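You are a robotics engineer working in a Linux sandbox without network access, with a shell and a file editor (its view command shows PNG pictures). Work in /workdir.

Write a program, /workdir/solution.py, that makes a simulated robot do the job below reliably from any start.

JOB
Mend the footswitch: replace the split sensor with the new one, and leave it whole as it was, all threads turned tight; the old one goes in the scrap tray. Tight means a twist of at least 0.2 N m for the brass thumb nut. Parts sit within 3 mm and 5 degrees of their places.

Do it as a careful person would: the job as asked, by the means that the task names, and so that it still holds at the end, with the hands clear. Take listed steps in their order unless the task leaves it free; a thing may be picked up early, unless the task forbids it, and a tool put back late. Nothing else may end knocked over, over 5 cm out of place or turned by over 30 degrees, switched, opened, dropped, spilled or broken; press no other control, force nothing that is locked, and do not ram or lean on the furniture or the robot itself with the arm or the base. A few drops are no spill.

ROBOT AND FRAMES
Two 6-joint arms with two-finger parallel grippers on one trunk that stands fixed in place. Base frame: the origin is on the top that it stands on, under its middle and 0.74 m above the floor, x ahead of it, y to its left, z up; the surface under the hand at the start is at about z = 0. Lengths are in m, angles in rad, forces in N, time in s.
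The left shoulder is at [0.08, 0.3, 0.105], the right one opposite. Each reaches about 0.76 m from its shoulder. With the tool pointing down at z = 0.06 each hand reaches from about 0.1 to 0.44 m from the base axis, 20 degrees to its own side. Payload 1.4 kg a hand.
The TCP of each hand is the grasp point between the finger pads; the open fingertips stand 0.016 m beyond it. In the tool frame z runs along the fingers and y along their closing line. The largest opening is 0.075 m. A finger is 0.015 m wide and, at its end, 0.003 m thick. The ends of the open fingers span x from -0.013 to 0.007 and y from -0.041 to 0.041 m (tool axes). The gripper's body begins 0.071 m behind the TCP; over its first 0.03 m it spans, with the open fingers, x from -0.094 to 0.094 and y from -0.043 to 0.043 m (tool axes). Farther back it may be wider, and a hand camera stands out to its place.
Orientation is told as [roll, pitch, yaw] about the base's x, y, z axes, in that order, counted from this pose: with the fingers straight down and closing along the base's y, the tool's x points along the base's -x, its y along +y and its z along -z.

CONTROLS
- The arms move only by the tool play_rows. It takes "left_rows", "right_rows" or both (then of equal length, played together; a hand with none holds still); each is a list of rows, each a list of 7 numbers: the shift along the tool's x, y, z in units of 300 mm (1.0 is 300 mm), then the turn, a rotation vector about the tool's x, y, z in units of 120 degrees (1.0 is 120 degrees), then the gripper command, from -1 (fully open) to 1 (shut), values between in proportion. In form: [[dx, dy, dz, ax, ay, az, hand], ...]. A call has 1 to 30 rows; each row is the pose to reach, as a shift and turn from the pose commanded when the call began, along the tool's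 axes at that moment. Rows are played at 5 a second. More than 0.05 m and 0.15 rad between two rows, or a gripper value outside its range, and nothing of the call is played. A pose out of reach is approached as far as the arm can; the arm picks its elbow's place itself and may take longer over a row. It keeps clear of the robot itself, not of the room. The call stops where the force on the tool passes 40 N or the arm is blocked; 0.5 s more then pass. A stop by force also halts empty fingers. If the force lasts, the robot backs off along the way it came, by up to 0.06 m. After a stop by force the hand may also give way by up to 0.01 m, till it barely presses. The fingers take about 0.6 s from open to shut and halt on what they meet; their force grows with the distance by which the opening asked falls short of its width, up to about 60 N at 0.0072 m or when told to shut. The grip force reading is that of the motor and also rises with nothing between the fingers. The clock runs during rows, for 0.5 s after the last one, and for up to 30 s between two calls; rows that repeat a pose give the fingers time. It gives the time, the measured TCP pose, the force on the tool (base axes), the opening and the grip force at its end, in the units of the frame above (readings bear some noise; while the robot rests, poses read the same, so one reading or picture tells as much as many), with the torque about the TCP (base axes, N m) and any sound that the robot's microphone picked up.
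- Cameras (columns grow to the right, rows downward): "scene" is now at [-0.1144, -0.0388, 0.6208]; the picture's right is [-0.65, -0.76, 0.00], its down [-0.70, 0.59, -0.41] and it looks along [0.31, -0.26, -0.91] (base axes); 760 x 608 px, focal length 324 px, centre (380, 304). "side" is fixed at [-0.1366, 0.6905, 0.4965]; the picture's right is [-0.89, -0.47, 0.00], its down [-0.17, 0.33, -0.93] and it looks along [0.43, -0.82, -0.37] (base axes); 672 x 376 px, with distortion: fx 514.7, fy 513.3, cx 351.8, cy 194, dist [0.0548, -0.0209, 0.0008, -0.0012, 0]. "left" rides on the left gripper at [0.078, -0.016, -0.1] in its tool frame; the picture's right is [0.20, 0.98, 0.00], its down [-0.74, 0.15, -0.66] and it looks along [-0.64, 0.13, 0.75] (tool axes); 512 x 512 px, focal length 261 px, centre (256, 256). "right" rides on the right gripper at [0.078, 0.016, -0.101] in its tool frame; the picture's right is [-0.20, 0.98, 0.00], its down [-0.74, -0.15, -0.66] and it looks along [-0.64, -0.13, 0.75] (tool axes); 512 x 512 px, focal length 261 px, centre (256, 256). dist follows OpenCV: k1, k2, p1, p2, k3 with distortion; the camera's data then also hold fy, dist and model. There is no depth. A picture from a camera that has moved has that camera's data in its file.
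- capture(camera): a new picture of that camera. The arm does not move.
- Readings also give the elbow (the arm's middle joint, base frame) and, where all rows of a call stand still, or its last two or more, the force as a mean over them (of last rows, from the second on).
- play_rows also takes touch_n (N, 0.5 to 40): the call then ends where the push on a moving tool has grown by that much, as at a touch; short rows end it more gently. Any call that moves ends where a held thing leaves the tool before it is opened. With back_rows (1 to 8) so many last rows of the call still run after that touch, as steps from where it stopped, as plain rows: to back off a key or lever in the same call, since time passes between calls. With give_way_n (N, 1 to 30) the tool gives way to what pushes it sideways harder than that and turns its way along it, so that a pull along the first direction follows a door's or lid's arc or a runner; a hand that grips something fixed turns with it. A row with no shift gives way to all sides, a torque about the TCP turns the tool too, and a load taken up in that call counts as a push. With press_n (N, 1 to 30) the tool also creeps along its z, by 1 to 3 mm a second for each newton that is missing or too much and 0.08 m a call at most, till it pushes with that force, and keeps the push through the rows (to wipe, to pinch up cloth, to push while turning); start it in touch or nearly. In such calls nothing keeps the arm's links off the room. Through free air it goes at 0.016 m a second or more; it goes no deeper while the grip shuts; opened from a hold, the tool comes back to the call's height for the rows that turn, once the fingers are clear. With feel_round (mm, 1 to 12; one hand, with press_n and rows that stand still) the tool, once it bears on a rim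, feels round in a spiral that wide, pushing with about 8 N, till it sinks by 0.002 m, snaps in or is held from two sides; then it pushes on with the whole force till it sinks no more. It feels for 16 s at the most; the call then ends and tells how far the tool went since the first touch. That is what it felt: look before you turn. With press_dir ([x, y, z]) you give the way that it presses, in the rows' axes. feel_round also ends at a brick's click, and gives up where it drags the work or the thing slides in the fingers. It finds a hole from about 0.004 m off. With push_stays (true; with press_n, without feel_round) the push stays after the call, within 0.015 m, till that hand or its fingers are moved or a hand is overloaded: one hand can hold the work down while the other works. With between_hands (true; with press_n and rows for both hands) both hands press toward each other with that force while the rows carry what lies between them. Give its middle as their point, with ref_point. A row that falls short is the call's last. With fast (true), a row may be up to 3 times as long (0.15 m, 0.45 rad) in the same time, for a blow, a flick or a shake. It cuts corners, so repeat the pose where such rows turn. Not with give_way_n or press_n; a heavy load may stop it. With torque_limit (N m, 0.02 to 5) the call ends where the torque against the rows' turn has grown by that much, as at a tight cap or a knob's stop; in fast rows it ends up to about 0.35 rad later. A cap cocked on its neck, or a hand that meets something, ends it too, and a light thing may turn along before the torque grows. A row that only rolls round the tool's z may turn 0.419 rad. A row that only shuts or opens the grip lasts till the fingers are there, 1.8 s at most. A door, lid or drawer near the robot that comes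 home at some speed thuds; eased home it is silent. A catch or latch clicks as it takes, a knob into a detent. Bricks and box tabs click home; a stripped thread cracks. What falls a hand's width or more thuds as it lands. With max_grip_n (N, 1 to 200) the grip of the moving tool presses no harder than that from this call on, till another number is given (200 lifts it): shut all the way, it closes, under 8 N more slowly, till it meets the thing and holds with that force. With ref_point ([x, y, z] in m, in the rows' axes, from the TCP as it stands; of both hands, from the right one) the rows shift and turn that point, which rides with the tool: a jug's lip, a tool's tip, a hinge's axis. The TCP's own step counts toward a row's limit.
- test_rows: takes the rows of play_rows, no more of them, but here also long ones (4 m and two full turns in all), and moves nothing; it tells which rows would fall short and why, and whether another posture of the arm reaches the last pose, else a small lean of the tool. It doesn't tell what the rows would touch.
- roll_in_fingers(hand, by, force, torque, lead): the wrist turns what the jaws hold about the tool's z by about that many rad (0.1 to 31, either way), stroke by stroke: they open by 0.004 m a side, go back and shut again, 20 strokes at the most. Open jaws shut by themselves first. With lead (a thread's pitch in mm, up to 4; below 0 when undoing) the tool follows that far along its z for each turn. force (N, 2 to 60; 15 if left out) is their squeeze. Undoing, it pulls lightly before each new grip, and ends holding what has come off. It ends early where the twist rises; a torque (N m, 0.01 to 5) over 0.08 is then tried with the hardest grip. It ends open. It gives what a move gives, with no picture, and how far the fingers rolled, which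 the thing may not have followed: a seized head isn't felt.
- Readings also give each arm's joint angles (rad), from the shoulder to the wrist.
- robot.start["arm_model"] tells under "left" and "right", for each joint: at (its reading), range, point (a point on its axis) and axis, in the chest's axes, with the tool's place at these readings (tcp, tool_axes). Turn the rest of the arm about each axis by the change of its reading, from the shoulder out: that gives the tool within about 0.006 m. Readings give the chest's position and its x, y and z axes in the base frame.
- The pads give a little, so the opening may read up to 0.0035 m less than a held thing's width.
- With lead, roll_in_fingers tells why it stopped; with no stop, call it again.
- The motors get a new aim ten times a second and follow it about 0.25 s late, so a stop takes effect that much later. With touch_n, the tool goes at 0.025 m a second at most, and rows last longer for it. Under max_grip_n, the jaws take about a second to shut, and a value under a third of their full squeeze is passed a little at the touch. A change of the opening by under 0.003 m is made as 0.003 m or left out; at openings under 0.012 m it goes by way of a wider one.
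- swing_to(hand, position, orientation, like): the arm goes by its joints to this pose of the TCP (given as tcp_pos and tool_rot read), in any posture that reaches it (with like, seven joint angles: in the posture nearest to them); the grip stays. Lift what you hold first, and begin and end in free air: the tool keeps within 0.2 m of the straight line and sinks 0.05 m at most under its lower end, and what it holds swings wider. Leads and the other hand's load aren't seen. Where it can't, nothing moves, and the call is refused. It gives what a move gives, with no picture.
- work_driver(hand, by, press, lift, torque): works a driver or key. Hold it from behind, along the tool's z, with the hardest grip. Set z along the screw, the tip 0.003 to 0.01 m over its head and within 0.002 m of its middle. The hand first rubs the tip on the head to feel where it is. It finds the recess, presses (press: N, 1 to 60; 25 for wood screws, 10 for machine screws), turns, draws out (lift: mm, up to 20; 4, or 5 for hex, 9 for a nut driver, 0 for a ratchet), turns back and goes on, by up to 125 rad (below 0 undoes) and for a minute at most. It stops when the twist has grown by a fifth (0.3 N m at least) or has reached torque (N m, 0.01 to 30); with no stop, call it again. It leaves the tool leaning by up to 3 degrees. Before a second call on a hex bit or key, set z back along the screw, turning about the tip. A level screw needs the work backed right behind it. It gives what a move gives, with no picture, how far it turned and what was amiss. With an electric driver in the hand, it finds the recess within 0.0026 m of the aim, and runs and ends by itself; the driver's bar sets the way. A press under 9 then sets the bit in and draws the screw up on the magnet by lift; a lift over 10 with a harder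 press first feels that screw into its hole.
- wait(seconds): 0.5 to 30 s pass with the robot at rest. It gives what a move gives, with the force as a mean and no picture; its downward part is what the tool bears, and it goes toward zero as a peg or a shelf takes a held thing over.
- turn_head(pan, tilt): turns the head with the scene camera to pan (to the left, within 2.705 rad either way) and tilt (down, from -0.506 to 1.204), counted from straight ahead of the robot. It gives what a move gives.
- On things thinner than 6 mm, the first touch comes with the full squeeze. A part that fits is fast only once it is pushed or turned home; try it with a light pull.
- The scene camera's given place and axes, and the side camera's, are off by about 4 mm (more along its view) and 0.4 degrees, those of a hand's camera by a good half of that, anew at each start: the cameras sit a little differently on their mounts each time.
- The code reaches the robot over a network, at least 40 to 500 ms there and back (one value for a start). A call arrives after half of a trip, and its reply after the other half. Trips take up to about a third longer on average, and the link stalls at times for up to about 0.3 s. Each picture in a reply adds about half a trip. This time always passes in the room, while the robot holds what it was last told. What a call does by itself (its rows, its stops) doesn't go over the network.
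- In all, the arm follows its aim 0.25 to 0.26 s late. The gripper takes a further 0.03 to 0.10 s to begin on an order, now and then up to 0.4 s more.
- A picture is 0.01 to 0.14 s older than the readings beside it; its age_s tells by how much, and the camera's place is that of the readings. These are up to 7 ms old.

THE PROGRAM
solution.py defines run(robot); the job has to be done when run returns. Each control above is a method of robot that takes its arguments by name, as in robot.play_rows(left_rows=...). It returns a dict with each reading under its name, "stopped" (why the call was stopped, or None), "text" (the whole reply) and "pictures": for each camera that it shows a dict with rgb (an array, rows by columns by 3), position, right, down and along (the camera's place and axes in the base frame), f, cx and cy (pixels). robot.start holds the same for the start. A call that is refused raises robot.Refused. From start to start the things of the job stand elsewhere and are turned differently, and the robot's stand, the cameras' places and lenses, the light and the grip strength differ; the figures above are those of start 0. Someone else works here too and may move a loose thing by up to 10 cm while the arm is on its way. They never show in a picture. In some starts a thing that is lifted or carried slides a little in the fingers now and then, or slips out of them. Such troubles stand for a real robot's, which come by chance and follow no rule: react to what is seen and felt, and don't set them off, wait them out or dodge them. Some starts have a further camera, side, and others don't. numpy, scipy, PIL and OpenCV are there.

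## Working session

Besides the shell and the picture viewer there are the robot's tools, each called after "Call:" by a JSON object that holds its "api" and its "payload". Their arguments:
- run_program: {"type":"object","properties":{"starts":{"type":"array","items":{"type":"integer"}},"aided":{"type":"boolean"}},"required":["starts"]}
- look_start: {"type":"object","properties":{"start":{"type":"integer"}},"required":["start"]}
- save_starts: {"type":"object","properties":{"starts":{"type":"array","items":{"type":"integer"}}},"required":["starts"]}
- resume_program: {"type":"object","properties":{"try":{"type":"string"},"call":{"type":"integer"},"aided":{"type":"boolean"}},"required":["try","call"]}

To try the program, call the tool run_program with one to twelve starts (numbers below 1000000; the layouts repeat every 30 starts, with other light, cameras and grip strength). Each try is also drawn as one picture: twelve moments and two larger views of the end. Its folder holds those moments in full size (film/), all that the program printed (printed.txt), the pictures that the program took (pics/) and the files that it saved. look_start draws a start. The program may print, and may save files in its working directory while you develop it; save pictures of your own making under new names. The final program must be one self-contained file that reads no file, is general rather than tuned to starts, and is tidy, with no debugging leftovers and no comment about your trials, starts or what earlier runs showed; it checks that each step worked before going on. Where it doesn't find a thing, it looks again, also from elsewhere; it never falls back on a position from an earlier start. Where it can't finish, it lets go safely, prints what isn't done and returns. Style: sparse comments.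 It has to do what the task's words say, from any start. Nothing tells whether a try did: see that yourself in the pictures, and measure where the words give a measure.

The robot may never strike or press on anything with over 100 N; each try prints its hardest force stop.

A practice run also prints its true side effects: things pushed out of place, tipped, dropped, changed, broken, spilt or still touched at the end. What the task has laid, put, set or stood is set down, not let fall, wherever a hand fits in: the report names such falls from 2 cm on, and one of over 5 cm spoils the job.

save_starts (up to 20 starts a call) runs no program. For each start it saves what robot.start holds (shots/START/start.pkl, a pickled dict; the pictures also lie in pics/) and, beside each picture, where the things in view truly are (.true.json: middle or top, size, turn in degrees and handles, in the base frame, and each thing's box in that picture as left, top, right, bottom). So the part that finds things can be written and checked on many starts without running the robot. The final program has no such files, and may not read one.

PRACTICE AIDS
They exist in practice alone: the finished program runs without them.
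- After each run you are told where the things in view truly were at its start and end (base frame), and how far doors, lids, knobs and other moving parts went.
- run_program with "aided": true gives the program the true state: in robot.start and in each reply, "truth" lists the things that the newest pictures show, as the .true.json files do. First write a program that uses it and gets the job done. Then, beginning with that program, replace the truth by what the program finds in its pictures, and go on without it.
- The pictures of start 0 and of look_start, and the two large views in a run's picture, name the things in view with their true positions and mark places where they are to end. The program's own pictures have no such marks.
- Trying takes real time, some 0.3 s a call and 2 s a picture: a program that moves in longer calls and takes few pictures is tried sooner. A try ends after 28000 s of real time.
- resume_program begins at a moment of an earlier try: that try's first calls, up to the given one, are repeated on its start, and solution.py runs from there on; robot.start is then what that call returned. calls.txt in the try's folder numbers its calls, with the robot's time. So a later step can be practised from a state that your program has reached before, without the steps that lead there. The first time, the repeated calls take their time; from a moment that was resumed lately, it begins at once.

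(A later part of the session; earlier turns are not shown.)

```bash
cd /workdir; cat src/e_job.py | head -520
```

```text
# ---------------------------------------------------------------- the job

class Job:
    def __init__(self, robot):
        self.robot = robot
        self.head = robot.start["pictures"]["scene"]["position"]
        self.at = {BAR: shift(z=BAR_REST), OLD: shift(z=SEAT), NEW: None, TRAY: None,
                   **{nut: shift(0, y, NUT_REST) for nut, y in STUDS_OF.items()}}
        self.axis = dict.fromkeys(self.at, UP)
        self.arms = [Arm(robot, hand, self.at) for hand in ("left", "right")]

    # ------------------------------------------------------------ finding things

    def overview(self, target):
        """A picture from the head, turned towards a point of the base frame."""
        towards = target - np.array(self.head)
        tilt = np.arctan2(-towards[2], norm(towards[:2]))
        self.robot.turn_head(pan=float(np.arctan2(towards[1], towards[0])), tilt=float(np.clip(tilt, 0, 1.2)))
        return Picture(self.robot.capture(camera="scene")["pictures"]["scene"])

    def survey(self):
        """Finds the footswitch and what belongs to it, and makes the nearer arm ready."""
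        picture = Picture(self.robot.start["pictures"]["scene"])
        mount, share = spot(picture, MOUNT, (0.25, 0, 0), 0.5)
        for y in (-0.3, 0.3, 0):
            if share > 0.35:
                break
            for arm in self.arms:
                if arm.points[0, 1] * y > 0:
                    arm.move(arm.rest_pose(0.16))
            other = self.overview(np.array([0.25, y, 0]))
            T, more = spot(other, MOUNT, (0.25, y, 0), 0.4)
            if more > share:
                picture, mount, share = other, T, more
        if share < 0.2:
            raise Trouble("the footswitch is not to be seen")
        picture.pose = inv(mount) @ picture.pose
        for part in (NEW, TRAY):
            self.at[part] = self.spot(picture, part, np.eye(4), 0.5)
        for arm in self.arms:
            arm.mount = mount
        self.arms.sort(key=lambda arm: norm(arm.points[0, :2] - mount[:2, 3]))
        self.use(self.arm)

    def use(self, arm):
        """Clears the way for an arm; before its first work it looks at its fingers and at the mount."""
        for idle in self.arms:
            if idle is not arm and idle.woken and apart(idle.where(), idle.rest_pose()) > 0.03:
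                idle.travel(idle.rest_pose())
        if arm.woken:
            return
        arm.move(arm.rest_pose(), OPEN)
        shoulder = apply(inv(arm.base()), arm.points[0])[:2]
        outward, distance = np.arctan2(-shoulder[1], -shoulder[0]), norm(shoulder)
        x, y = shoulder * (1 - min(distance, 0.33) / distance)
        sightings, calibrated = 0, False
        for turn, z in ((0, 0.125), (0.9, 0.1), (-0.9, 0.1), (0.4, 0.125), (-0.4, 0.11)):
            arm.move(downward(x, y, z, outward + turn))
            calibrated = calibrated or arm.calibrate_eye()
            sightings += arm.look().mounted
            if calibrated and sightings >= 3:
                break
        if arm is self.arm and not sightings:
            raise Trouble("the %s hand does not see the footswitch" % arm.hand)
        arm.woken = True

    def floor(self, x, y):
        if abs(x) < 0.055 and abs(y) < 0.13:
            return PLATE_TOP
        return TRAY_FLOOR if self.in_tray([(x, y, 0)]) else 0.0

    def support(self, x, y, z):
        """The height nearest to z at which a part may lie there."""
        floor = self.floor(x, y)
        return min([floor] + [SEAT, BAR_REST, NUT_REST] * (floor == PLATE_TOP), key=lambda height: abs(height - z))

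    def in_tray(self, points):
        tray = self.at[TRAY]
        return tray is not None and (abs(apply(inv(tray), points)[:, :2]) < TRAY.size[:2]).all()

    def spot(self, picture, part, around, radius):
        """A part's rough pose, turned as near as can be to around; look-alikes are left out."""
        hidden, view = picture.hidden.copy(), inv(picture.pose)
        if part is NEW:
            picture.cover(view, LABEL, 3)
        if part in NUTS or part is TRAY:
            for nut in NUTS:
                if nut is not part and apart(self.at[nut], around) > 0.02:
                    picture.cover(view @ self.at[nut], nut.corners * ((3, 3, 1) if radius > 0.2 else 0.9), 1)
        if part in NUTS and self.at[TRAY] is not None:
            picture.cover(view @ raised(self.at[TRAY], 0), TRAY.corners * (1.2, 1.1, 1))
        T, share = spot(picture, part, around[:3, 3], radius)
        for z in (0.004, 0.013, 0.022, 0.031) if part is OLD and share < 0.4 and radius > 0.1 else ():
            other, more = spot(picture, part, raised(around, z)[:3, 3], radius)
            if more > share:
                T, share = other, more
        picture.hidden = hidden
        if share < {OLD: 0.22, TRAY: 0.3}.get(part, 0.45 if radius > 0.2 else 0.25):
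            return None
        return level(*T[:3, 3], heading(around) + (0 if part.round else wrap(heading(T) - heading(around), np.pi)))

    def height_on_stud(self, picture, nut, z):
        T, share = refine(picture, shift(0, STUDS_OF[nut], z), (0.001, 0.001, 0.003, 0, 0, 0), nut.stages(7, 4, 2, 2))
        return T[2, 3] if share > 0.4 and NUT_REST - 0.003 < T[2, 3] < NUT_FREE + 0.0025 else None

    def tumbled(self, picture, part, T, upright=None, share=0):
        """Notes where the top of a nut or of the bar near T points. If not up, gives an upright pose in its place.

        upright is the best pose that was found for it as it should lie, and share how well that fits.
        """
        self.axis[part], half = UP, UP * part.size[2] / 2
        if part.round and share < 0.7:
            least = max(share + 0.05, 0.27)
            guesses = [(0, yaw, tilt) for tilt, count in ((0, 1), (0.8, 6), (1.57, 10), (2.35, 6), (3.14, 1))
                       for yaw in np.arange(count) * 2 * np.pi / count]
        elif part is BAR and share < 0.55:
            least = 300 if upright is None else max(300, 1.1 * red_within(picture, upright))
            guesses = itertools.product((0, 0.013, -0.013, 0.026, -0.026), [0], (0, 1, -1, 1.57, -1.57, 2, -2))
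        else:
            return None
        eye, z = picture.pose[:3, 3], self.floor(*T[:2, 3])
        ray = apply(T, part.patches[0][1]) - eye
        if part.round and gap([(self.at[BAR], BAR.boxes[0])], np.linspace(eye, eye + ray * eye[2] / -ray[2], 150)).min() < 0.002:
            z = NUT_REST
        middle, best = eye + ray * (z + 0.011 - eye[2]) / ray[2], None
        for along, yaw, tilt in guesses:
            guess = level(*middle, heading(T) + yaw) @ twist([0, along, 0, 0, tilt, 0]) @ shift(*-half)
            other, more = fit_fallen(picture, part, guess)
            if more > least:
                best, least = other, more
        if best is None or best[2, 2] > UPRIGHT:
            return None
        self.axis[part], middle = best[:3, 2], apply(best, half)
        foot = middle[2] - half[2] * np.cos(lean(best)) - part.size[0] * np.sin(lean(best))
        z, ray = self.support(*middle[:2], foot), middle - eye
        note("  tumbled", best[:3, 2], round(least, 2), round(share, 2), middle, z)  # dev
        return level(*(middle + part.round * ray * (z - foot) / ray[2])[:2], z, heading(T if part.round else best))

    def locate(self, arm, part, guess):
        """A part's pose as the hand's camera sees it near guess, or None."""
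        picture = arm.look()
        T = self.spot(picture, part, guess, 0.025)
        if T is None or apart(T, guess) > 0.02:
            T = self.spot(picture, part, guess, 0.12)
        if T is None:
            return None
        spin = 0 if part.round else 0.05
        ray = apply(T, (0, 0, part.patches[0][1][2])) - picture.pose[:3, 3]
        free, share = None, 0.2
        for z in [T[2, 3]] + [z for z in (0.003, 0.018, 0.034) if abs(z - T[2, 3]) > 0.007]:
            other, more = refine(picture, shift(*ray * (z - T[2, 3]) / ray[2]) @ T,
                                 (0.006, 0.006, 0.012, 0.08, 0.08 if part.round else 0.02, spin),
                                 part.stages(12, 8, 5, 3, 2, 2))
            if more > share + 0.1:
                free, share = other, more
            if share > 0.55:
                break
        fallen = self.tumbled(picture, part, T, free, share)
        if fallen is not None or free is None:
            return fallen
        if part.round and apart(free, shift(0, STUDS_OF[part])) < 0.005:
            z = self.height_on_stud(picture, part, free[2, 3])
            if z:
                return level(0, STUDS_OF[part], z, heading(guess))
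        z = self.support(*free[:3, 3])
        if not picture.mounted and part is NEW and lean(free) < 0.12:
            flat = arm.learn(picture, part.stages(12, 8, 5, 3, 2, 2), flattened(T, z), (0.01, 0.01, 0, 0, 0, 0.05))
            return free if flat is None else flat
        sunk = free[2, 3] < self.floor(*free[:2, 3]) - 0.002 and lean(free) < 0.2
        if sunk or (abs(z - free[2, 3]) < (0.006 if part.round else 0.004) and lean(free) < 0.1):
            flat, flat_share = refine(picture, flattened(shift(*ray * (z - free[2, 3]) / ray[2]) @ free, z),
                                      (0.004, 0.004, 0, 0, 0, spin), part.stages(6, 3, 2, 2))
            if flat_share > 0.6 * share or (sunk and part.round):
                return flat
        return free

    def search(self, part, arm):
        """Yields likely places of a part, as seen from the head and then by the hand from further places."""
        last = self.at[part]
        around = np.eye(4) if last is None else flattened(last, 0)
        for offset in (None, (0, 0, 0), (0, 0.03, 1), (0, -0.03, -1), (0, 0.15, 0), (0, -0.15, 0),
                       (0.06, 0.3, 0), (0.06, -0.3, 0), (-0.06, 0.07, 0), (0.08, -0.07, 0)):
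            pictures = []
            if offset:
                view = self.view_pose(arm, np.clip(around[0, 3] + offset[0], -0.06, 0.04), around[1, 3] + offset[1], offset[2])
                if view is None:
                    continue
                self.use(arm)
                arm.travel(view, None if arm.load else OPEN)
                pictures.append(arm.look())
            pictures.append(self.overview(apply(arm.base(), around[:3, 3])))
            pictures[-1].pose = inv(arm.base()) @ pictures[-1].pose
            radii = (0.5,) if last is None else (0.06, 0.15) if part is OLD else (0.06, 0.3)
            for picture, radius in itertools.product(pictures, radii):
                T = self.spot(picture, part, around, radius)
                if T is not None:
                    yield raised(T, max(T[2, 3], self.floor(*T[:2, 3])))

    def view_pose(self, arm, x, y, turn):
        out = np.array([x, y]) - apply(inv(arm.base()), arm.points[0])[:2]
        T = downward(x, y, 0.115, np.arctan2(out[1], out[0]) + turn)
        return T if arm.reaches(T) else None

    # ------------------------------------------------------------ taking and placing

    def facing(self, arm, part, T, along=0.0):
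        """Of the like poses of a part, the one in which the arm holds it best, or None.

        along is how far from its usual place the part is to be gripped.
        """
        hold = inv(arm.held) if arm.load is part else shift(0, along) @ part.hold
        best, least = None, np.inf
        for turn in np.arange(0, 6.28, np.pi / 12 if part.round else np.pi):
            like = T @ level(0, 0, 0, turn)
            if arm.reaches(like @ hold):
                cost = abs(arm.joints_for(like @ hold)[5] - (arm.q[5] if arm.load in NUTS else 0))
                cost += (9 if part is BAR else 0.5) * (turn > 0 and not part.round)
                if part.round:
                    fingers = apply(shift(z=0.003) @ like @ hold, finger_points(part.width + 0.012))
                    cost -= 1000 * min(gap(FIXTURES + arm.solids(but=part), fingers).min(), 0.004)
                    cost += 60 * self.askew(part, like)
                if cost < least:
                    best, least = like, cost
        return best

    def askew(self, part, T):
        """How far the fingers' closing line at T is from a diameter of a nut."""
        return abs(self.axis[part] @ T[:3, 0]) if part.round else 0

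    def grasp(self, part, T, arms):
        """The first arm that can take a part at T, if need be off its middle: arm, pose and offset, or None."""
        for along in part.offsets:
            for arm in arms:
                like = self.facing(arm, part, T, along)
                if like is not None:
                    return arm, like, along
        return None

    def aside(self, part, arms):
        """A free place for a part that these arms reach."""
        places = [level(0, y, 0, np.pi / 2) for y in (0.19, 0.24, 0.29, -0.17)]
        if part.round:
            places = [shift(0.037, 1.14 * side * STUDS_OF[part], PLATE_TOP) for side in (1, -1)] + places
        else:
            places = [shift(x, y) for y in (0.04, -0.04, 0.1) for x in (0.085, 0.135)] + places + [shift(0.085, -0.1)]
        for T in places:
            points = apply(T, np.linspace(*part.ends, 20))
            gaps = [(abs(apply(inv(place), points)[:, :2]) - other.size[:2]).max(1).min()
                    for other, place in self.at.items() if other is not part and place is not None]
            if min(gaps) > part.size[0] + 0.008 and all(self.facing(arm, part, T) is not None for arm in arms):
                return T
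        raise Trouble("there is no free place for the %s" % part.name)

    def approach(self, part, arm, T, along):
        """Brings the open fingers round a part, by looks on the way down; None if it is not there."""
        opening = part.width + (0.012 if part.round else 0.024)
        near = False
        for _ in range(8):
            hold = shift(0, along) @ part.hold
            tool = shift(z=part.size[2] + 0.022 - hold[2, 3]) @ T @ hold
            if not near:
                tool = raised(tool, np.clip(tool[2, 3] + 0.04, 0.085, 0.1))
                if arm.joints_for(tool) is None:
                    tool = raised(tool, 0.08)
            arm.travel(tool, opening)
            seen = self.locate(arm, part, T)
            if seen is None:
                return None
            astray = abs(apply(inv(T) @ seen, part.ends)[:, :2] - part.ends[:, :2]).max()
            self.at[part], T = aligned(seen, T if self.at[part] is None else self.at[part]), seen
            if part.round and self.on_stud(part):
                raise Mishap("the %s is on its stud" % part.name)
            if max(astray, apart(arm.where(), T @ hold)) > 0.02 or self.askew(part, T) > 0.3 or not arm.reaches(T @ hold):
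                grasp, near = self.grasp(part, T, [arm]), False
                if grasp is None:
                    raise Mishap("the %s is out of reach" % part.name)
                _, T, along = grasp
            elif near and astray < 0.004:
                arm.move(T @ hold, pace=0.008)
                return T
            else:
                near = True
        return None

    def pick(self, part, arm):
        """Finds a part and lifts it with this arm; from a place that is awkward for it, the part is first brought nearer."""
        known = [] if self.at[part] is None else [self.at[part]]
        for T in itertools.chain(known, self.search(part, arm)):
            grasp = self.grasp(part, T, [arm]) or self.grasp(part, T, self.arms)
            if grasp is None:
                continue
            taker = grasp[0]
            self.use(taker)
            T = self.approach(part, *grasp)
            if T is not None:
                self.seize(taker, part, T)
                if taker is not arm or (part is not OLD and abs((part.hold @ arm.held)[1, 3]) > 0.012):
                    self.put_down(taker, self.aside(part, [taker, arm]))
                    self.pick(part, arm)
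                return
        raise Trouble("the %s is not to be found within reach" % part.name)

    def seize(self, arm, part, T):
        """Grips a part at T and lifts it. One that has fallen over is stood up first, to be taken anew."""
        arm.grip(part.squeeze)
        if self.axis[part][2] > UPRIGHT and (part.round or arm.spans(part)):
            arm.take(part, T)
            self.lift(arm)
            return
        if part is BAR and not arm.grips():
            # Upside down, it has no handle on top.
            arm.grip(CLEAR)
            arm.move(shift(z=-0.014) @ arm.where(), pace=0.005)
            T = shift(z=-0.014) @ T
        arm.grip(np.clip(arm.width - 0.004, 0, part.squeeze))
        if not arm.grips():
            raise Mishap("the fingers missed the %s" % part.name)
        arm.load, arm.held = part, inv(arm.where()) @ T
        self.lift(arm)
        if part is not OLD:
            (self.stand_up if part.round else self.roll_up)(arm)
            raise Mishap("the %s had fallen over" % part.name)

    def turning_place(self, arm, tools):
        """A free place before the mount where the hand can take the poses that tools gives for it."""
        now = heading(arm.where() @ arm.held)
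        for yaw, x, y in itertools.product(sorted((0, np.pi), key=lambda yaw: abs(wrap(yaw - now))),
                                           (0.1, 0.115), (0, 0.05, 0.1, 0.15, 0.2, -0.05)):
            place = level(x, y, 0, yaw)
            room = gap(arm.solids(but=arm.load), apply(place, np.linspace((0, -0.1, 0), (0, 0.1, 0), 20))).min()
            if room > 0.02 and all(arm.reaches(T) for T in [place @ inv(arm.held), *tools(place)]):
                return place
        raise Trouble("there is no room to turn the %s over" % arm.load.name)

    def roll_up(self, arm):
        """Sets a long part that is held askew down leaning so far that it settles a quarter turn nearer upright."""
        part, T = arm.load, arm.where() @ arm.held
        top, angle = np.array([0.3, 0, 0]), ROLL_SENSOR * (arm.width < part.width)
        if part is BAR:
            self.tumbled(arm.look(), part, T)
            top, angle = top + self.axis[part] * (arm.width < 0.022), ROLL_BAR * (arm.width > 0.014)
        leaning = twist([0, 0, 0.014, 0, -angle * np.sign(top @ T[:3, 0]), 0]) @ shift(z=-0.013)
        place = self.turning_place(arm, lambda place: [place @ leaning @ inv(arm.held)])
        if abs(wrap(heading(place) - heading(T))) > 0.5:
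            arm.rise(0.125)
            arm.move(raised(place @ inv(arm.held), 0.125))
        arm.travel(raised(place, CARRY) @ inv(arm.held))
        arm.move(shift(z=0.02) @ place @ leaning @ inv(arm.held))
        self.lower(arm, place @ leaning)
        self.at[part] = place
        arm.move(shift(z=0.06) @ place @ part.hold)

    def lift(self, arm):
        """Lifts what the hand holds straight up, unless it is fast to something, and gives its pose."""
        part, start = arm.load, arm.where()
        height = CARRY - apply(start @ arm.held, part.ends)[:, 2].min()
        for z in (0.008, height) if height > 0.012 else (height,) if height > 0.002 else ():
            arm.move(shift(z=z) @ start, pace=0.006)
            if arm.pull() > 7:
                arm.move(start, pace=0.006)
                self.at[part] = arm.let_go()
                raise Mishap("the %s does not come free" % part.name)
        return arm.see_load(arm.look())

    def put_down(self, arm, goal):
        """Carries the load over goal, lowers it till it bears, and lets go."""
        part = arm.load
        goal = self.facing(arm, part, goal)
        if goal is None:
            raise Mishap("the %s cannot be put there" % part.name)
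        for _ in range(3):
            arm.travel(raised(goal, CARRY) @ inv(arm.held))
            if apart(arm.see_load(arm.look()), goal) < 0.01:
                break
        self.lower(arm, goal)

    def lower(self, arm, goal):
        part = arm.load
        for above in (0.008, 0.002, -0.003, -0.007, -0.011, -0.015, -0.019):
            tool = shift(z=above) @ goal @ inv(arm.held)
            arm.move(tool, pace=0.012)
            if arm.where()[2, 3] - tool[2, 3] > 0.002 and above < 0.005:
                break
        self.at[part] = flattened(arm.let_go(), goal[2, 3])
        if lean(arm.where()) > 0.4:
            arm.move(arm.where() @ shift(z=-0.025), pace=0.005)
        arm.rise()

    def press(self, arm, goal, depth):
        """Lowers the load to depth under goal; where it catches, rubs it round. Tells if it got near goal."""
        arm.move(shift(z=-depth) @ goal @ inv(arm.held), pace=0.004)
        for radius in (0.002, 0.0035, None):
            T = arm.see_load(arm.look())
            down = T[2, 3] < goal[2, 3] + 2 * depth
            if down or not radius:
                return down
            tool = shift(z=-depth) @ goal @ inv(arm.held)
            ring = [shift(radius * np.cos(a), radius * np.sin(a)) @ tool for a in np.arange(12) * np.pi / 5] + [tool]
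            path = [arm.joints_for(T, margin=0) for T in ring]
            if any(q is None for q in path):
                return False
            arm.play(arm.against_friction(path))

    def insert(self, arm, goal, entry):
        """Lines the load up over goal, just above the height at which it may catch, and lowers it home."""
        part = arm.load
        goal = self.facing(arm, part, goal)
        if goal is None:
            raise Mishap("the place of the %s is out of reach" % part.name)
        over = raised(goal, entry + 0.004)
        for _ in range(3):
            arm.see_load(arm.hover(raised(goal, CARRY) @ inv(arm.held)))
            for count in range(6):
                arm.move(over @ inv(arm.held), pace=0.01, insist=count > 0)
                T = arm.see_load(arm.look())
                miss = norm((apply(T, part.ends) - apply(over, part.ends))[:, :2], axis=1).max()
                note("  miss", round(miss * 1000, 2))  # dev
                if miss < 0.0007 + 0.0001 * count:
                    break
            halfway = raised(goal, max(goal[2, 3], entry - 0.005))
            if self.press(arm, halfway, 0.001) and (halfway[2, 3] == goal[2, 3] or self.press(arm, goal, 0.002)):
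                self.at[part] = arm.let_go()
                return
        raise Mishap("the %s does not go home" % part.name)

    def recover(self):
        """Sets down what is still held and lifts the hands."""
        for arm in self.arms:
            if arm.load and arm.grips():
                self.lift(arm)
                self.put_down(arm, self.aside(arm.load, [arm]))
            elif arm.load:
                part, T = arm.load, arm.let_go()
                self.at[part] = flattened(T, self.floor(*T[:2, 3]))
            elif arm.opening < CLEAR:
                arm.grip(max(CLEAR, arm.width))
            arm.rise()

    def attempt(self, step, *args):
        """Does a step, beginning it again after each mishap."""
        for count in range(8):
            try:
                if count:
                    self.recover()
                return step(*args)
            except (Mishap, self.robot.Refused) as mishap:
                why = str(mishap)
                note("MISHAP", why)  # dev
        raise Trouble(why)

    # ------------------------------------------------------------ the nuts

    def nut_height(self, nut, picture=None):
        """Measures how high a nut sits on its stud; if it is not there, notes where it is."""
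        y, z = STUDS_OF[nut], self.at[nut][2, 3]
        z = self.height_on_stud(picture or self.arm.look(), nut, z)
        if z is None:
            self.at[nut] = shift(0, y, PLATE_TOP)
            raise Mishap("the %s is not seen on its stud" % nut.name)
        self.at[nut] = shift(0, y, z)
        return z

    def on_stud(self, nut):
        T = self.at[nut]
        upright = lean(T) < 0.1 and self.axis[nut][2] > UPRIGHT
        return upright and apart(T, shift(0, STUDS_OF[nut])) < 0.003 and NUT_REST - 0.003 < T[2, 3] < NUT_FREE + 0.0025

    def stand_up(self, arm):
        """Sets a fallen nut down where there is room, and rolls it upright by quarter turns between the fingers."""
        nut = arm.load
        place = self.turning_place(arm, lambda place: [rocked(place, 0.006, angle) for angle in (-ROCK, ROCK)])
        arm.travel(raised(place, CARRY) @ inv(arm.held))
        self.lower(arm, place)
        T = self.locate(arm, nut, place)
        if T is None or apart(T, place) > 0.015 or self.axis[nut][2] > UPRIGHT or self.askew(nut, place) > 0.3:
            return
        _, across, up = self.axis[nut] @ place[:3, :3]
        self.at[nut] = place = level(*T[:2, 3], 0, heading(place))
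        angle = -ROCK if across < -0.5 else ROCK
        arm.move(rocked(place, 0.04, -angle), nut.width + 0.018)
        for z in (0.006, 0.012) if up < -0.7 else (0.012,):
            arm.move(rocked(place, 0.025, -angle))
            arm.move(rocked(place, z, -angle), pace=0.008)
            arm.grip(nut.squeeze)
            for height, way in ((0.025, -1), (0.025, 1), (0.016 - z, 1)):
                arm.move(rocked(place, height, way * angle), pace=0.008)
            arm.grip(nut.width + 0.018)
            arm.move(rocked(place, 0.025, angle))
        arm.move(shift(z=0.065) @ place @ nut.hold)

    def straddle(self, nut, yaw):
        """Puts the open fingers round a nut on its stud, and gives the nut's height."""
        arm, y = self.arm, STUDS_OF[nut]
        self.use(arm)
        z = self.nut_height(nut, arm.hover(downward(0, y, 0.08, yaw), CLEAR))
        arm.move(downward(0, y, z + NUT_GRASP, yaw), pace=0.01)
        return self.nut_height(nut)

    def take_off(self, nut):
        """Runs a nut up its stud by quick strokes, counting its way, and pulls it off by slow ones."""
        arm, y = self.arm, STUDS_OF[nut]
        if not self.on_stud(nut):
            return self.set_aside(nut)
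        low, high = arm.yaw_range(y)
        rise = PITCH * (high - low) / (2 * np.pi)
        z = max(self.straddle(nut, low), NUT_REST)
        for count in range(24):
            if z + rise < THREAD_END - 0.0007:
                arm.stroke(y, z + NUT_GRASP, z + rise + NUT_GRASP, low, high, HARD if count == 0 else nut.squeeze)
            elif self.pull_off(nut, z, low, high):
                self.lift(arm)
                return self.put_down(arm, self.aside(nut, [arm]))
            z = min(z + rise, THREAD_END)
            if count % 4 == 1:
                z = min(z, self.nut_height(nut) + HEIGHT_DOUBT)
            self.at[nut] = shift(0, y, z)
```

```bash
cd /workdir; sed -n 520,700p src/e_job.py
```

```text
            self.at[nut] = shift(0, y, z)
        raise Mishap("the %s does not come up its stud" % nut.name)

    def pull_off(self, nut, z, low, high):
        """Turns a nut under a light pull. Tells if it came off; if not, it is let go again."""
        arm, y = self.arm, STUDS_OF[nut]
        arm.move(downward(0, y, z + NUT_GRASP, low))
        arm.grip(nut.squeeze)
        before = arm.take(nut, shift(0, y, z))
        pulled = arm.where()[2, 3] + 0.005
        arm.move(downward(0, y, pulled, low))
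        arm.stroke(y, pulled, pulled, low, high, nut.squeeze, back=False, rate=0.2)
        arm.move(downward(0, y, pulled + 0.004, high))
        if arm.see_load(arm.look())[2, 3] > before[2, 3] + 0.0035:
            return True
        arm.move(downward(0, y, pulled - 0.004, high))
        arm.let_go()
        arm.play(arm.against_friction(arm.way_back(y, z + NUT_GRASP, high, low)), fast=True)
        return False

    def put_on(self, nut):
        """Starts a nut on its stud, runs it down and turns it tight."""
        arm, y, z = self.arm, STUDS_OF[nut], NUT_REST
        if not self.on_stud(nut):
            self.pick(nut, arm)
            self.insert(arm, shift(0, y, NUT_FREE), STUD_TOP)
            self.at[nut], z = shift(0, y, NUT_FREE), THREAD_END
        low, high = arm.yaw_range(y)
        drop = PITCH * (high - low) / (2 * np.pi)
        z = max(z, self.straddle(nut, high) - HEIGHT_DOUBT)
        for count in range(20):
            if z - drop < NUT_REST + 0.001:
                break
            arm.stroke(y, z + NUT_GRASP - 0.001, z - drop + NUT_GRASP - 0.001, high, low, nut.squeeze)
            z -= drop
            if count % 3 == 2:
                z = max(z, self.nut_height(nut) - HEIGHT_DOUBT)
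            self.at[nut] = shift(0, y, z)
        else:
            raise Mishap("the %s does not run down its stud" % nut.name)
        self.tighten(nut, low, high)
        arm.rise()
        if self.nut_height(nut) > NUT_REST + 0.0025:
            raise Mishap("the %s is tight before it is down" % nut.name)

    def tighten(self, nut, low, high):
        """Turns a nut by long steps till it bears, then by short ones till it is tight."""
        arm, y, z, peak = self.arm, STUDS_OF[nut], NUT_REST + NUT_GRASP, 0
        for _ in range(7):
            yaw = high - 0.1
            arm.move(downward(0, y, z, yaw))
            friction = np.clip(arm.twist(), 0.04, 0.2)
            arm.grip(HARD)
            if not arm.grips():
                raise Mishap("the fingers missed the %s" % nut.name)
            while peak < TIGHT and yaw > low + 0.1:
                step = min(0.42 if peak < 0.1 else 0.09, yaw - low)
                arm.stroke(y, z, z, yaw, yaw - step, HARD, back=False)
                yaw, peak = yaw - step, max(peak, arm.twist() - friction)
            arm.grip(CLEAR)
            if peak >= TIGHT:
                return
            arm.play(arm.against_friction(arm.way_back(y, z, yaw, high)), fast=True)
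            arm.look()
        self.at[nut] = shift(0, y, PLATE_TOP)
        raise Mishap("the %s does not get tight" % nut.name)

    # ------------------------------------------------------------ the other parts

    def set_aside(self, part):
        self.pick(part, self.arm)
        self.put_down(self.arm, self.aside(part, [self.arm]))

    def find_tray(self, arm):
        self.at[TRAY] = next(self.search(TRAY, arm), None)
        if self.at[TRAY] is None:
            raise Trouble("the scrap tray is not to be seen")

    def place_in_tray(self, arm):
        """The place nearest to the tray's middle to which the arm can bring the split sensor, or None."""
        for x, y, yaw in sorted(itertools.product((0, 1, -1), repeat=3), key=norm):
            T = self.facing(arm, OLD, raised(self.at[TRAY], TRAY_FLOOR) @ level(0.014 * x, 0.012 * y, 0, 0.17 * yaw))
            if T is not None:
                return T
        return None

    def over_tray(self, arm):
        """Carries the split sensor over the tray, and gives its place in it."""
        goal = self.place_in_tray(arm)
        for _ in range(5):
            if goal is None:
                break
            arm.travel(raised(goal, CARRY) @ inv(arm.held))
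            picture = arm.look()
            T = arm.see_load(picture)
            picture.cover(inv(arm.eye) @ arm.held, OLD.corners)
            tray = self.spot(picture, TRAY, raised(self.at[TRAY], 0), 0.12)
            if tray is None:
                self.find_tray(arm)
            else:
                self.at[TRAY] = tray
            goal = self.place_in_tray(arm)
            if tray is not None and goal is not None and apart(T, goal) < 0.02 and abs(wrap(heading(T) - heading(goal))) < 0.25:
                return goal
        raise Mishap("the hand does not get over the scrap tray")

    def scrap(self):
        if self.at[TRAY] is None:
            self.find_tray(self.arm)
        arm = next((arm for arm in self.arms if self.place_in_tray(arm) is not None), None)
        if arm is None:
            self.at[TRAY] = None
            raise Mishap("the scrap tray is out of reach")
        if not self.in_tray(apply(self.at[OLD], OLD.ends)):
            self.pick(OLD, arm)
            self.lower(arm, self.over_tray(arm))
        T = self.locate(arm, OLD, self.at[OLD])
        if T is not None:
            self.at[OLD] = T
        if not self.in_tray(apply(self.at[OLD], OLD.ends)):
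            raise Mishap("the split sensor is not in the tray")

    def fit_part(self, part, height, entry):
        arm, goal = self.arm, shift(z=height)
        self.pick(part, arm)
        self.insert(arm, goal, entry)
        arm.rise(0.07)
        T = self.locate(arm, part, self.at[part])
        if T is not None:
            self.at[part] = T
        if T is None or norm(abs(apply(T, part.ends)) - abs(apply(goal, part.ends)), axis=1).max() > 0.002:
            raise Mishap("the %s does not sit in its place" % part.name)

    def retire(self):
        self.recover()
        for arm in self.arms:
            if arm.woken:
                arm.travel(arm.rest_pose(), OPEN)

    def release(self):
        """Sets down what is held right where it is, and lifts the hands."""
        for arm in self.arms:
            with contextlib.suppress(Trouble, self.robot.Refused):
                if arm.load:
                    T = arm.where() @ arm.held
                    self.lower(arm, raised(T, self.floor(*T[:2, 3])))
            with contextlib.suppress(Trouble, self.robot.Refused):
                arm.load = None
                arm.grip(max(CLEAR, arm.width))
                arm.rise(0.12)


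def run(robot):
    job = None if RESUME else Job(robot)
    steps = [("find the footswitch", Job.survey),
             *[("take off the " + nut.name, Job.take_off, nut) for nut in NUTS],
             ("take off the bar", Job.set_aside, BAR),
             ("scrap the split sensor", Job.scrap),
             ("fit the new sensor", Job.fit_part, NEW, SEAT, CRADLE_TOP),
             ("put back the bar", Job.fit_part, BAR, BAR_REST, STUD_TOP),
             *[("put back and tighten the " + nut.name, Job.put_on, nut) for nut in NUTS]]
    job, steps = dev_begin(job, robot, steps)  # dev
    try:
        while steps:
            job.attempt(steps[0][1], job, *steps[0][2:])
            if checkpoint(job, steps[0][0]): return  # dev
            steps.pop(0)
    except Trouble as why:
        print("Stopped: %s. Not done: %s." % (why, "; ".join(step[0] for step in steps)))
    try:
        job.attempt(job.retire)
    except Trouble as why:
        job.release()
        print("The hands may not be clear: %s." % why)
```

```bash
cd /workdir; cat src/a_geo.py src/b_edges.py src/c_parts.py
```

```text
import contextlib
import copy
import itertools

import cv2
import numpy as np
from scipy.linalg import block_diag
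from scipy.ndimage import gaussian_filter1d, map_coordinates
from scipy.spatial.transform import Rotation

inv = np.linalg.inv
norm = np.linalg.norm
DOWN = np.diag([-1.0, 1.0, -1.0])
UP = np.array([0.0, 0.0, 1.0])
CORNERS = np.array(list(itertools.product((-1, 1), (-1, 1), (0, 1))))


class Trouble(Exception):
    """A step could not be done."""


class Mishap(Trouble):
    """A step went wrong, but can be begun again."""


# ---------------------------------------------------------------- poses

def pose(turn=None, at=(0, 0, 0)):
    T = np.eye(4)
    if turn is not None:
        T[:3, :3] = turn
    T[:3, 3] = at
    return T


def shift(x=0.0, y=0.0, z=0.0):
    return pose(None, (x, y, z))


def rodrigues(vector):
    return cv2.Rodrigues(np.array(vector, float))[0]


def level(x, y, z, yaw=0.0):
    return pose(rodrigues([0, 0, yaw]), (x, y, z))


def downward(x, y, z, yaw=0.0):
    return level(x, y, z, yaw) @ pose(DOWN)


def twist(x):
    return pose(rodrigues(x[3:]), x[:3])


def untwist(T):
    return np.r_[T[:3, 3], Rotation.from_matrix(T[:3, :3]).as_rotvec()]


def apply(T, points):
    return np.asarray(points) @ T[:3, :3].T + T[:3, 3]


def heading(T):
    """Yaw of an upright part or of a tool that points down."""
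    return np.arctan2(-T[0, 1], T[1, 1])


def wrap(angle, period=2 * np.pi):
    return (angle + period / 2) % period - period / 2


def aligned(T, other):
    """T, turned end for end if that brings its heading nearer to the other's."""
    return T @ level(0, 0, 0, np.pi * (abs(wrap(heading(T) - heading(other))) > np.pi / 2))


def lean(T):
    return np.arccos(min(1.0, abs(T[2, 2])))


def flattened(T, z):
    return level(T[0, 3], T[1, 3], z, heading(T))


def raised(T, z):
    return shift(z=z - T[2, 3]) @ T


def apart(A, B):
    return norm(A[:2, 3] - B[:2, 3])


def gap(solids, points):
    """How far points lie outside of boxes, each given by the pose of its foot, half its width and length, and its height."""
    return np.min([(abs(apply(inv(T), points) - (0, 0, height / 2)) - (x, y, height / 2)).max(-1)
                   for T, (x, y, height) in solids], axis=0)


# ---------------------------------------------------------------- pictures

def ramp(value, low, high):
    return np.clip((value - low) / (high - low), 0, 1)


COLOURS = {
    "blue": lambda r, g, b: ramp(b / r, 1.1, 1.5) * ramp(b / g, 1.05, 1.2),
    "red": lambda r, g, b: ramp(r / g, 1.7, 2.6) * ramp(g / b, 0.75, 0.95),
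    "yellow": lambda r, g, b: ramp(g / b, 1.9, 2.7) * ramp(g / r, 0.45, 0.6),
    "green": lambda r, g, b: ramp(g / r, 0.86, 0.96) * ramp(g / np.sqrt(r * b), 1.13, 1.22) * ramp(g / b, 1.15, 1.3)}


class Picture:
    """A camera picture with the colour channels in which the parts' edges show."""

    def __init__(self, data):
        self.f = data["f"]
        self.centre = np.array([data["cx"], data["cy"]]) - 0.5
        axes = np.array([data["right"], data["down"], data["along"]]).T
        self.pose = pose(Rotation.from_matrix(axes).as_matrix(), data["position"])
        self.rgb = np.asarray(data["rgb"], np.float32)
        self.size = np.array(self.rgb.shape[1::-1])
        self.hidden = np.zeros(self.rgb.shape[:2], np.uint8)
        r, g, b = self.planes = cv2.split(self.rgb)
        total = r + g + b + 20
        blue = ((b - r) / total > 0.1).astype(np.uint8)
        patch = cv2.morphologyEx(blue, cv2.MORPH_CLOSE, np.ones((13, 13), np.uint8))
        self.channel = {
            "blue": b - r, "patch": cv2.GaussianBlur(patch * np.float32(100), (0, 0), 1),
            "bluish": 300 * (b - r) / total, "reddish": 300 * (r - g) / total, "greenish": 300 * (g - r) / total,
            "yellowish": 300 * (g - b) / total, "light": total / 3, "dark": -self.rgb.max(2)}

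    def project(self, T, points):
        v = apply(T, points)
        return v[..., :2] / np.maximum(v[..., 2:], 1e-3) * self.f + self.centre

    def sample(self, image, u):
        return map_coordinates(image, [u[..., 1], u[..., 0]], order=1, mode="nearest")

    def shows(self, u):
        inside = ((u > 3) & (u < self.size - 4)).all(-1)
        return inside & (self.sample(self.hidden, u) == 0)

    def hull(self, T, points):
        return cv2.convexHull(np.clip(self.project(T, points), -2000, 2000).astype(np.int32))

    def cover(self, T, points, margin=5):
        """Marks the outline of these points as hidden."""
        if apply(T, points)[:, 2].min() < 0.01:
            return
        hull = self.hull(T, points)
        cv2.fillPoly(self.hidden, [hull], 255)
        cv2.polylines(self.hidden, [hull], True, 255, margin)

    def top_view(self, points, colour):
        """How much each of these places shows of a colour, and whether it is in view."""
        u = self.project(inv(self.pose), points)
        r, g, b = (self.sample(image, u) + 5 for image in self.planes)
        seen = self.shows(u)
        return COLOURS[colour](r, g, b) * seen, seen

    def find_edges(self, T, edges, reach):
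        """Looks across each point of an outline for its edge: model points, pixels, normals."""
        points, along, reach = edges.points, edges.along, reach * edges.span
        if edges.side:
            sight = inv(T)[:3, 3] - points
            facing = ((sight * np.cross(along, edges.up)).sum(1) * edges.side > 0) & (sight @ edges.up > 0)
            points, along = points[facing], along[facing]
        u = self.project(T, points)
        seen = self.shows(u)
        points, u = points[seen], u[seen]
        t = self.project(T, points + 1e-4 * along[seen]) - u
        t /= norm(t, axis=1, keepdims=True) + 1e-12
        n = np.c_[-t[:, 1], t[:, 0]]
        s = np.arange(-reach - 3, reach + 3.01, 0.5)
        grid = u[:, None] + s[None, :, None] * n[:, None]

        def fall(image):
            profile = sum(self.sample(image, grid + k * t[:, None]) for k in (-1, 0, 1)) / 3
            return -2 * gaussian_filter1d(profile, 1.4, axis=1, order=1)

        rows = np.arange(len(u))
        slope = change = norm([fall(image) for image in self.planes], axis=0)
        if edges.channel != "any":
            slope = fall(self.channel[edges.channel])
        best = np.argmax(slope[:, 6:-6] * (1 - 0.3 * (s[6:-6] / reach) ** 2), 1) + 6
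        strong = (slope[rows, best] > edges.contrast) & (slope[rows, best] >= np.maximum(slope[rows, best - 1], slope[rows, best + 1]))
        if edges.channel.endswith("ish"):
            # Blur shifts the edge of a colour ratio towards its darker side.
            slope = change
            best = np.argmax(change * (abs(s - s[best, None]) <= 2) * (1 - 0.1 * (s - s[best, None]) ** 2), 1)
        a, b, c = (slope[rows, best + k] for k in (-1, 0, 1))
        offset = s[best] + 0.5 * np.clip(0.5 * (a - c) / np.minimum(a - 2 * b + c, -1e-6), -1, 1)
        found = u + offset[:, None] * n
        good = strong & self.shows(found)
        return points[good], found[good], n[good], len(u)

    def matches(self, T, edges):
        """How many points of an outline lie on an edge."""
        points, pixels, normals, _ = self.find_edges(T, edges, 2)
        return (abs(((self.project(T, points) - pixels) * normals).sum(1)) < 0.7).sum()


class Edges:
    """Points on an outline that has more of a colour channel to its left than to its right.

    With side 1 only the stretch that faces the camera counts, with -1 the one turned away.
    An edge that cannot be mistaken is looked for span times as far as others.
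    """

    def __init__(self, corners, channel, contrast=5, side=0, step=0.003, closed=True, span=1, up=UP):
        corners = np.array(corners, float)
        points, along = [], []
        for a, b in zip(corners, np.roll(corners, -1, 0) if closed else corners[1:]):
            count = max(1, round(norm((b - a) / step)))
            points += [a + (b - a) * (k + 0.5) / count for k in range(count)]
            along += [(b - a) / norm(b - a)] * count
        self.points, self.along = np.array(points), np.array(along)
        self.channel, self.contrast, self.side, self.span, self.up = channel, contrast, side, span, up

    def clearance(self, eye, solids, begin=0.0, end=0.7):
        """How far the line from each point to the eye keeps off these solids, between two shares of its length."""
        rays = self.points[:, None] + (eye - self.points)[:, None] * np.linspace(begin, end, 60)[:, None]
        return gap(solids, rays).min(1)

    def only(self, chosen):
        part = copy.copy(self)
        part.points, part.along = self.points[chosen], self.along[chosen]
        return part


def rectangle(x0, x1, y0, y1, z):
    return [(x0, y0, z), (x1, y0, z), (x1, y1, z), (x0, y1, z)]


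def circle(radius, z, count=40, x=0.0, y=0.0):
    a = np.arange(count) * 2 * np.pi / count
    radius /= np.cos(np.pi / count)
    return np.c_[x + radius * np.cos(a), y + radius * np.sin(a), np.full(count, z)]


def silhouette(outline, height, channel, contrast=8, **options):
    """The edges of an upright solid on this outline: its top's far ones and its foot's near ones."""
    return [Edges(np.add(outline, (0, 0, height)), channel, contrast, side=-1, **options),
            Edges(outline, channel, contrast, side=1, **options)]


def box_outline(sizes, eye, channel):
    """The edges that bound a solid of such boxes as seen from eye, however it lies."""
    faces, solids = [], [(shift(), size) for size in sizes]
    for size, turn in itertools.product(sizes, ((0, 0, 0), (1, 0, 0), (2, 0, 0), (-1, 0, 0), (0, 1, 0), (0, -1, 0))):
        R, half = rodrigues(np.multiply(turn, np.pi / 2)), np.multiply(size, (1, 1, 0.5))
        x, y, z = abs(half @ R)
        edges = Edges(rectangle(-x, x, -y, y, z) @ R.T + half * UP, channel, 8, side=-1, up=R @ UP)
        faces.append(edges.only(edges.clearance(eye, solids, -0.25, 0.25) > -0.0003))
    return faces


def fit(picture, place, spread, stages, start=None):
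    """Fits outlines to a picture.

    place(x) is the part's pose in the camera for the unknowns x, whose prior covariance is spread;
    stages lists (outlines, reach in pixels). Gives x, its covariance, and how many points
    lie on an edge and how many were in view.
    """
    prior = inv(spread)
    x = np.zeros(len(prior)) if start is None else np.array(start, float)
    for outlines, reach in stages:
        found = [picture.find_edges(place(x), edges, reach) for edges in outlines]
        points, pixels, normals = (np.concatenate([f[k] for f in found]) for k in range(3))
        scale = max(0.4, reach / 4)

        def miss(x):
            return ((picture.project(place(x), points) - pixels) * normals).sum(1)

        r = miss(x)
        J = np.array([(miss(x + 1e-5 * d) - r) / 1e-5 for d in np.eye(len(x))]).T
        for k in range(5):
            weight = 1 / (1 + (r / (scale * (3 if k == 0 else 1))) ** 2) ** 2 / (2 * scale) ** 2
            information = J.T @ (J * weight[:, None]) + prior
            x = x - np.linalg.solve(information, J.T @ (weight * r) + prior @ x)
            r = miss(x)
    return x, inv(information), int((abs(r) < 0.7).sum()), sum(f[3] for f in found)


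def refine(picture, T, loose, stages):
    """A part's pose, fitted from T, which is off by about loose along and about its axes."""
    view = inv(picture.pose) @ T
    x, _, good, seen = fit(picture, lambda x: view @ twist(x), np.diag(np.maximum(loose, 1e-6) ** 2), stages)
    note("  refine", T @ twist(x), good, seen)  # dev
    return T @ twist(x), good / max(seen, 12)


def spot(picture, part, around, radius, yaws=None):
    """Where a part's colours fit best within radius of a place: its pose, and about the share of it that shows."""
    cell = 0.002 if radius < 0.2 else 0.004 if part.size[1] > 0.09 else 0.003
    half = int((max(part.size[:2]) + 0.025) / cell)
    count = int(radius / cell) + half
    x, y = np.meshgrid(*[np.arange(-count, count + 1) * cell] * 2, indexing="ij")
    near = (np.hypot(x, y) <= radius) * (1 - np.minimum(np.hypot(x, y), 0.1))
    kx, ky = (v[count - half:count + half + 1, count - half:count + half + 1] for v in (x, y))
    maps = []
    for colour, (_, _, z), _ in part.patches:
        points = np.stack([x, y, np.full_like(x, z)], -1) + around
        shown, seen = picture.top_view(points, colour)
        maps.append(np.float32([shown, seen | (part is OLD)]))
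    best, found = 0, None
    for yaw in part.yaws if yaws is None else yaws:
        u, v = kx * np.cos(yaw) + ky * np.sin(yaw), ky * np.cos(yaw) - kx * np.sin(yaw)
        score, area = 0, 0
        for (shown, seen), (_, middle, sizes) in zip(maps, part.patches):
            if len(sizes) == 1:
                outside = np.hypot(u, v) - sizes[0]
            else:
                outside = np.maximum(abs(u - middle[0]) - sizes[0], abs(v - middle[1]) - sizes[1])
            inside = ramp(outside, cell / 2, -cell / 2)
            around_it = ramp(outside, 0.005, 0.014) * (outside < 0.022)
            weight = 1.2 * inside + 0.3 * ramp(outside, 0.012, -0.004) - 0.5 * around_it
            score = score + cv2.filter2D(shown, -1, weight) - cv2.filter2D(seen, -1, 0.5 * inside)
            area += inside.sum()
        k = np.unravel_index(np.argmax(score * near), score.shape)
        if score[k] / area > best:
            best, found = score[k] / area, level(x[k] + around[0], y[k] + around[1], around[2], yaw)
    note("  spot", part.name, found, round(best, 2))  # dev
    return found, best


# ---------------------------------------------------------------- the parts, in their own frames

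class Part:
    """A part with its origin under its middle and its length along y.

    size is half its width, half its length and its height; a patch is a colour, a middle and half sizes.
    The hand takes it with the TCP at grasp and its camera towards y; there the part is width wide,
    and the fingers are told to shut to squeeze.
    """

    def __init__(self, name, size, patches, edges=(), rough=None, boxes=None, grasp=(0, 0, 0), width=0, squeeze=0,
                 turn=np.pi):
        self.name, self.size, self.patches, self.width, self.squeeze = name, size, patches, width, squeeze
        self.boxes = boxes or [size]
        self.edges, self.rough = list(edges), list(edges if rough is None else rough)
        self.hold = downward(*grasp, -np.pi / 2)
        self.round = not turn
        self.offsets = (0,) if self.round else [y - grasp[1] for y in (grasp[1], 0.025, -0.025, 0.045, -0.045)]
        self.yaws = [0.0] if self.round else np.arange(0, turn, np.radians(4))
        self.corners = CORNERS * size
        self.ends = np.array([(0, size[1], 0), (0, -size[1], 0)]) * (not self.round)

    def stages(self, *reaches):
        return [(self.rough if reach > 3 else self.edges, reach) for reach in reaches]


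STUDS = (0.097, -0.097)
PLATE_TOP, SEAT, CRADLE_TOP, BAR_REST, NUT_REST, NUT_FREE, STUD_TOP = 0.0102, 0.011, 0.019, 0.027, 0.032, 0.0385, 0.043
TRAY_FLOOR, CARRY, PITCH = 0.004, 0.048, 0.001
OPEN, CLEAR, HARD = 0.075, 0.038, 0.0185
UPRIGHT, ROCK, ROLL_BAR, ROLL_SENSOR = 0.88, 0.68, 0.65, 0.85
NUT_GRASP, THREAD_END, HEIGHT_DOUBT, TIGHT = 0.02, 0.038, 0.0015, 0.36

LABEL = rectangle(-0.0509, -0.025, -0.1199, 0.1199, 0.0115)
MOUNT = Part(
    "mount", (0.055, 0.13, 0.04),
    [("blue", (-0.038, 0, 0.0115), (0.013, 0.12)), ("red", (0, 0, 0.033), (0.013, 0.112))],
    edges=[Edges(LABEL, "blue", 6, step=(0.0015, 0.003, 1)),
           Edges(rectangle(-0.0549, 0.0549, -0.1299, 0.1299, PLATE_TOP), "bluish", 3, side=-1),
           Edges(rectangle(0.0322, 0.0498, -0.0139, 0.0139, 0.0201), "light", 5, step=(0.0012, 0.002, 1))],
    turn=2 * np.pi)
BARE_MOUNT = Part("mount", MOUNT.size, MOUNT.patches[:1])
LABEL_PATCH = Edges(LABEL, "patch", 10)

NUT_TOP = [Edges(circle(0.00335, 0.014, 16), "dark", 2), Edges(circle(0.0125, 0.014), "dark", 3, side=1)]
NUTS = [Part(
    name, (0.0132, 0.0132, 0.014), [("yellow", (0, 0, 0.009), (0.0132,))],
    edges=NUT_TOP + silhouette(circle(0.013, 0.0016), 0.0124, "any", 6),
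    rough=NUT_TOP + silhouette(circle(0.013, 0.0016), 0.0124, "yellowish", 3),
    grasp=(0, 0, NUT_GRASP), width=0.0264, squeeze=0.0232, turn=0) for name in ("left nut", "right nut")]
STUDS_OF = dict(zip(NUTS, STUDS))

# A nut that lies on its head shows its domed underside.
FLIP = pose(np.diag([1, -1, -1]), (0, 0, 0.014))
DOME = [Edges(circle(0.0036, 0.014, 16), "dark", 2), Edges(circle(0.0134, 0.0107), "light", 2, side=1)]
UPTURNED = Part("nut", NUTS[0].size, NUTS[0].patches, edges=DOME + silhouette(circle(0.0134, 0.001), 0.0097, "any", 6),
                rough=DOME + silhouette(circle(0.0134, 0.001), 0.0097, "yellowish", 3))

BAR = Part(
    "bar", (0.013, 0.112, 0.019), [("red", (0, 0, 0.005), (0.013, 0.112))],
    edges=silhouette(rectangle(-0.0129, 0.0129, -0.1119, 0.1119, 0), 0.005, "reddish")
    + [edges for y in STUDS for edges in silhouette(circle(0.0039, 0, 20, y=y)[::-1], 0.005, "reddish", 5)],
    boxes=[(0.013, 0.112, 0.005), (0.006, 0.05, 0.019)], grasp=(0, 0.028, 0.0255), width=0.012, squeeze=0.005)

NEW = Part(
    "new sensor", (0.01, 0.075, 0.016), [("blue", (0, 0, 0.012), (0.01, 0.0665))],
    edges=[edges for s in (1, -1) for edges in (
        Edges([(0.01 * s, -0.064 * s, 0.016), (0.01 * s, 0.064 * s, 0.016)], "bluish", 8, side=-1, closed=False),
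        Edges([(0.009 * s, 0.0665 * s, 0.016), (-0.009 * s, 0.0665 * s, 0.016)], "blue", 6, step=0.001, closed=False, span=2))],
    grasp=(0, 0, 0.0195), width=0.02, squeeze=0.015)

OLD = Part(
    "split sensor", (0.01, 0.075, 0.016), [("green", (0, y, 0.015), (0.01, 0.0035)) for y in (0.07, -0.07)],
    edges=[Edges(rectangle(-0.01, 0.01, y - 0.0035, y + 0.0035, 0.016), "greenish", 3, step=0.001) for y in (0.07, -0.07)],
    grasp=(0, 0, 0.0195), width=0.02, squeeze=0.015)

TRAY = Part("tray", (0.05, 0.1, 0.028), [("yellow", (0, 0, 0.024), (0.05, 0.1))])

# The mount's plate, cradle, junction box and studs.
FIXTURES = [(shift(), (0.055, 0.13, 0.0115)), (shift(), (0.0145, 0.105, CRADLE_TOP)), (shift(0.041), (0.009, 0.014, 0.02)),
            *[(shift(0, y), (0.003, 0.003, STUD_TOP)) for y in STUDS]]

FINGER = np.array([(-0.0571, 0.0028, -0.04), (-0.0095, 0, 0.0139), (0.0047, 0, 0.0157),
                   (0.0047, 0.003, 0.0157), (0.0045, 0.0079, -0.0109), (0.0046, 0.0184, -0.036)])
HAND_BODY = [(x, y, z) for x in (-0.085, 0.012) for y in (-0.06, 0.06) for z in (-0.066, -0.1)]


def fit_fallen(picture, part, T):
    """The pose of a nut or of the bar, fitted from a guess T at how it has fallen, and a score for the fit."""
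    if part.round:
        model, turn = (part, np.eye(4)) if apply(inv(T), picture.pose[:3, 3])[2] > 0.007 else (UPTURNED, FLIP)
        T, share = refine(picture, T @ turn, (0.004, 0.004, 0.004, 0.25, 0.25, 0.03), model.stages(12, 8, 5, 3, 2, 2))
        return T @ turn, share
    for reaches in ((12, 8, 5, 3), (3, 2, 2)):
        edges = box_outline(part.boxes, apply(inv(T), picture.pose[:3, 3]), "reddish")
        T, share = refine(picture, T, (0.003, 0.005, 0.003, 0.03, 0.2, 0.03), [(edges, reach) for reach in reaches])
    return T, red_within(picture, T) * (share > 0.3 and T[2, 2] > -0.62)


def red_within(picture, T):
    """By how many pixels red outweighs other colours within the outline of the bar at T."""
    inside = np.zeros_like(picture.hidden)
    for box in BAR.boxes:
        cv2.fillPoly(inside, [picture.hull(inv(picture.pose) @ T, CORNERS * box)], 1)
    return (COLOURS["red"](*(plane[inside > picture.hidden] + 5 for plane in picture.planes)) - 0.5).sum()


def rocked(T, z, angle):
    """The hand with its fingertips at the height z of a nut at T, leaning about their closing line."""
    return T @ pose(rodrigues([angle, 0, 0]), (0, 0, z)) @ downward(0, 0, 0, -np.pi / 2) @ shift(0.0025, 0, -0.015)


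def finger_outline(width, side):
    return (FINGER + [0, width / 2, 0]) * [1, side, 1]


def finger_points(width):
    return np.array([(x, side * (width / 2 + y), 0.016 - back)
                     for back in np.arange(0, 0.046, 0.005) for side in (1, -1) for y in (0, 0.003 + 0.22 * back)
                     for x in np.linspace(-0.008 - 0.88 * back, 0.005, 6)])
```

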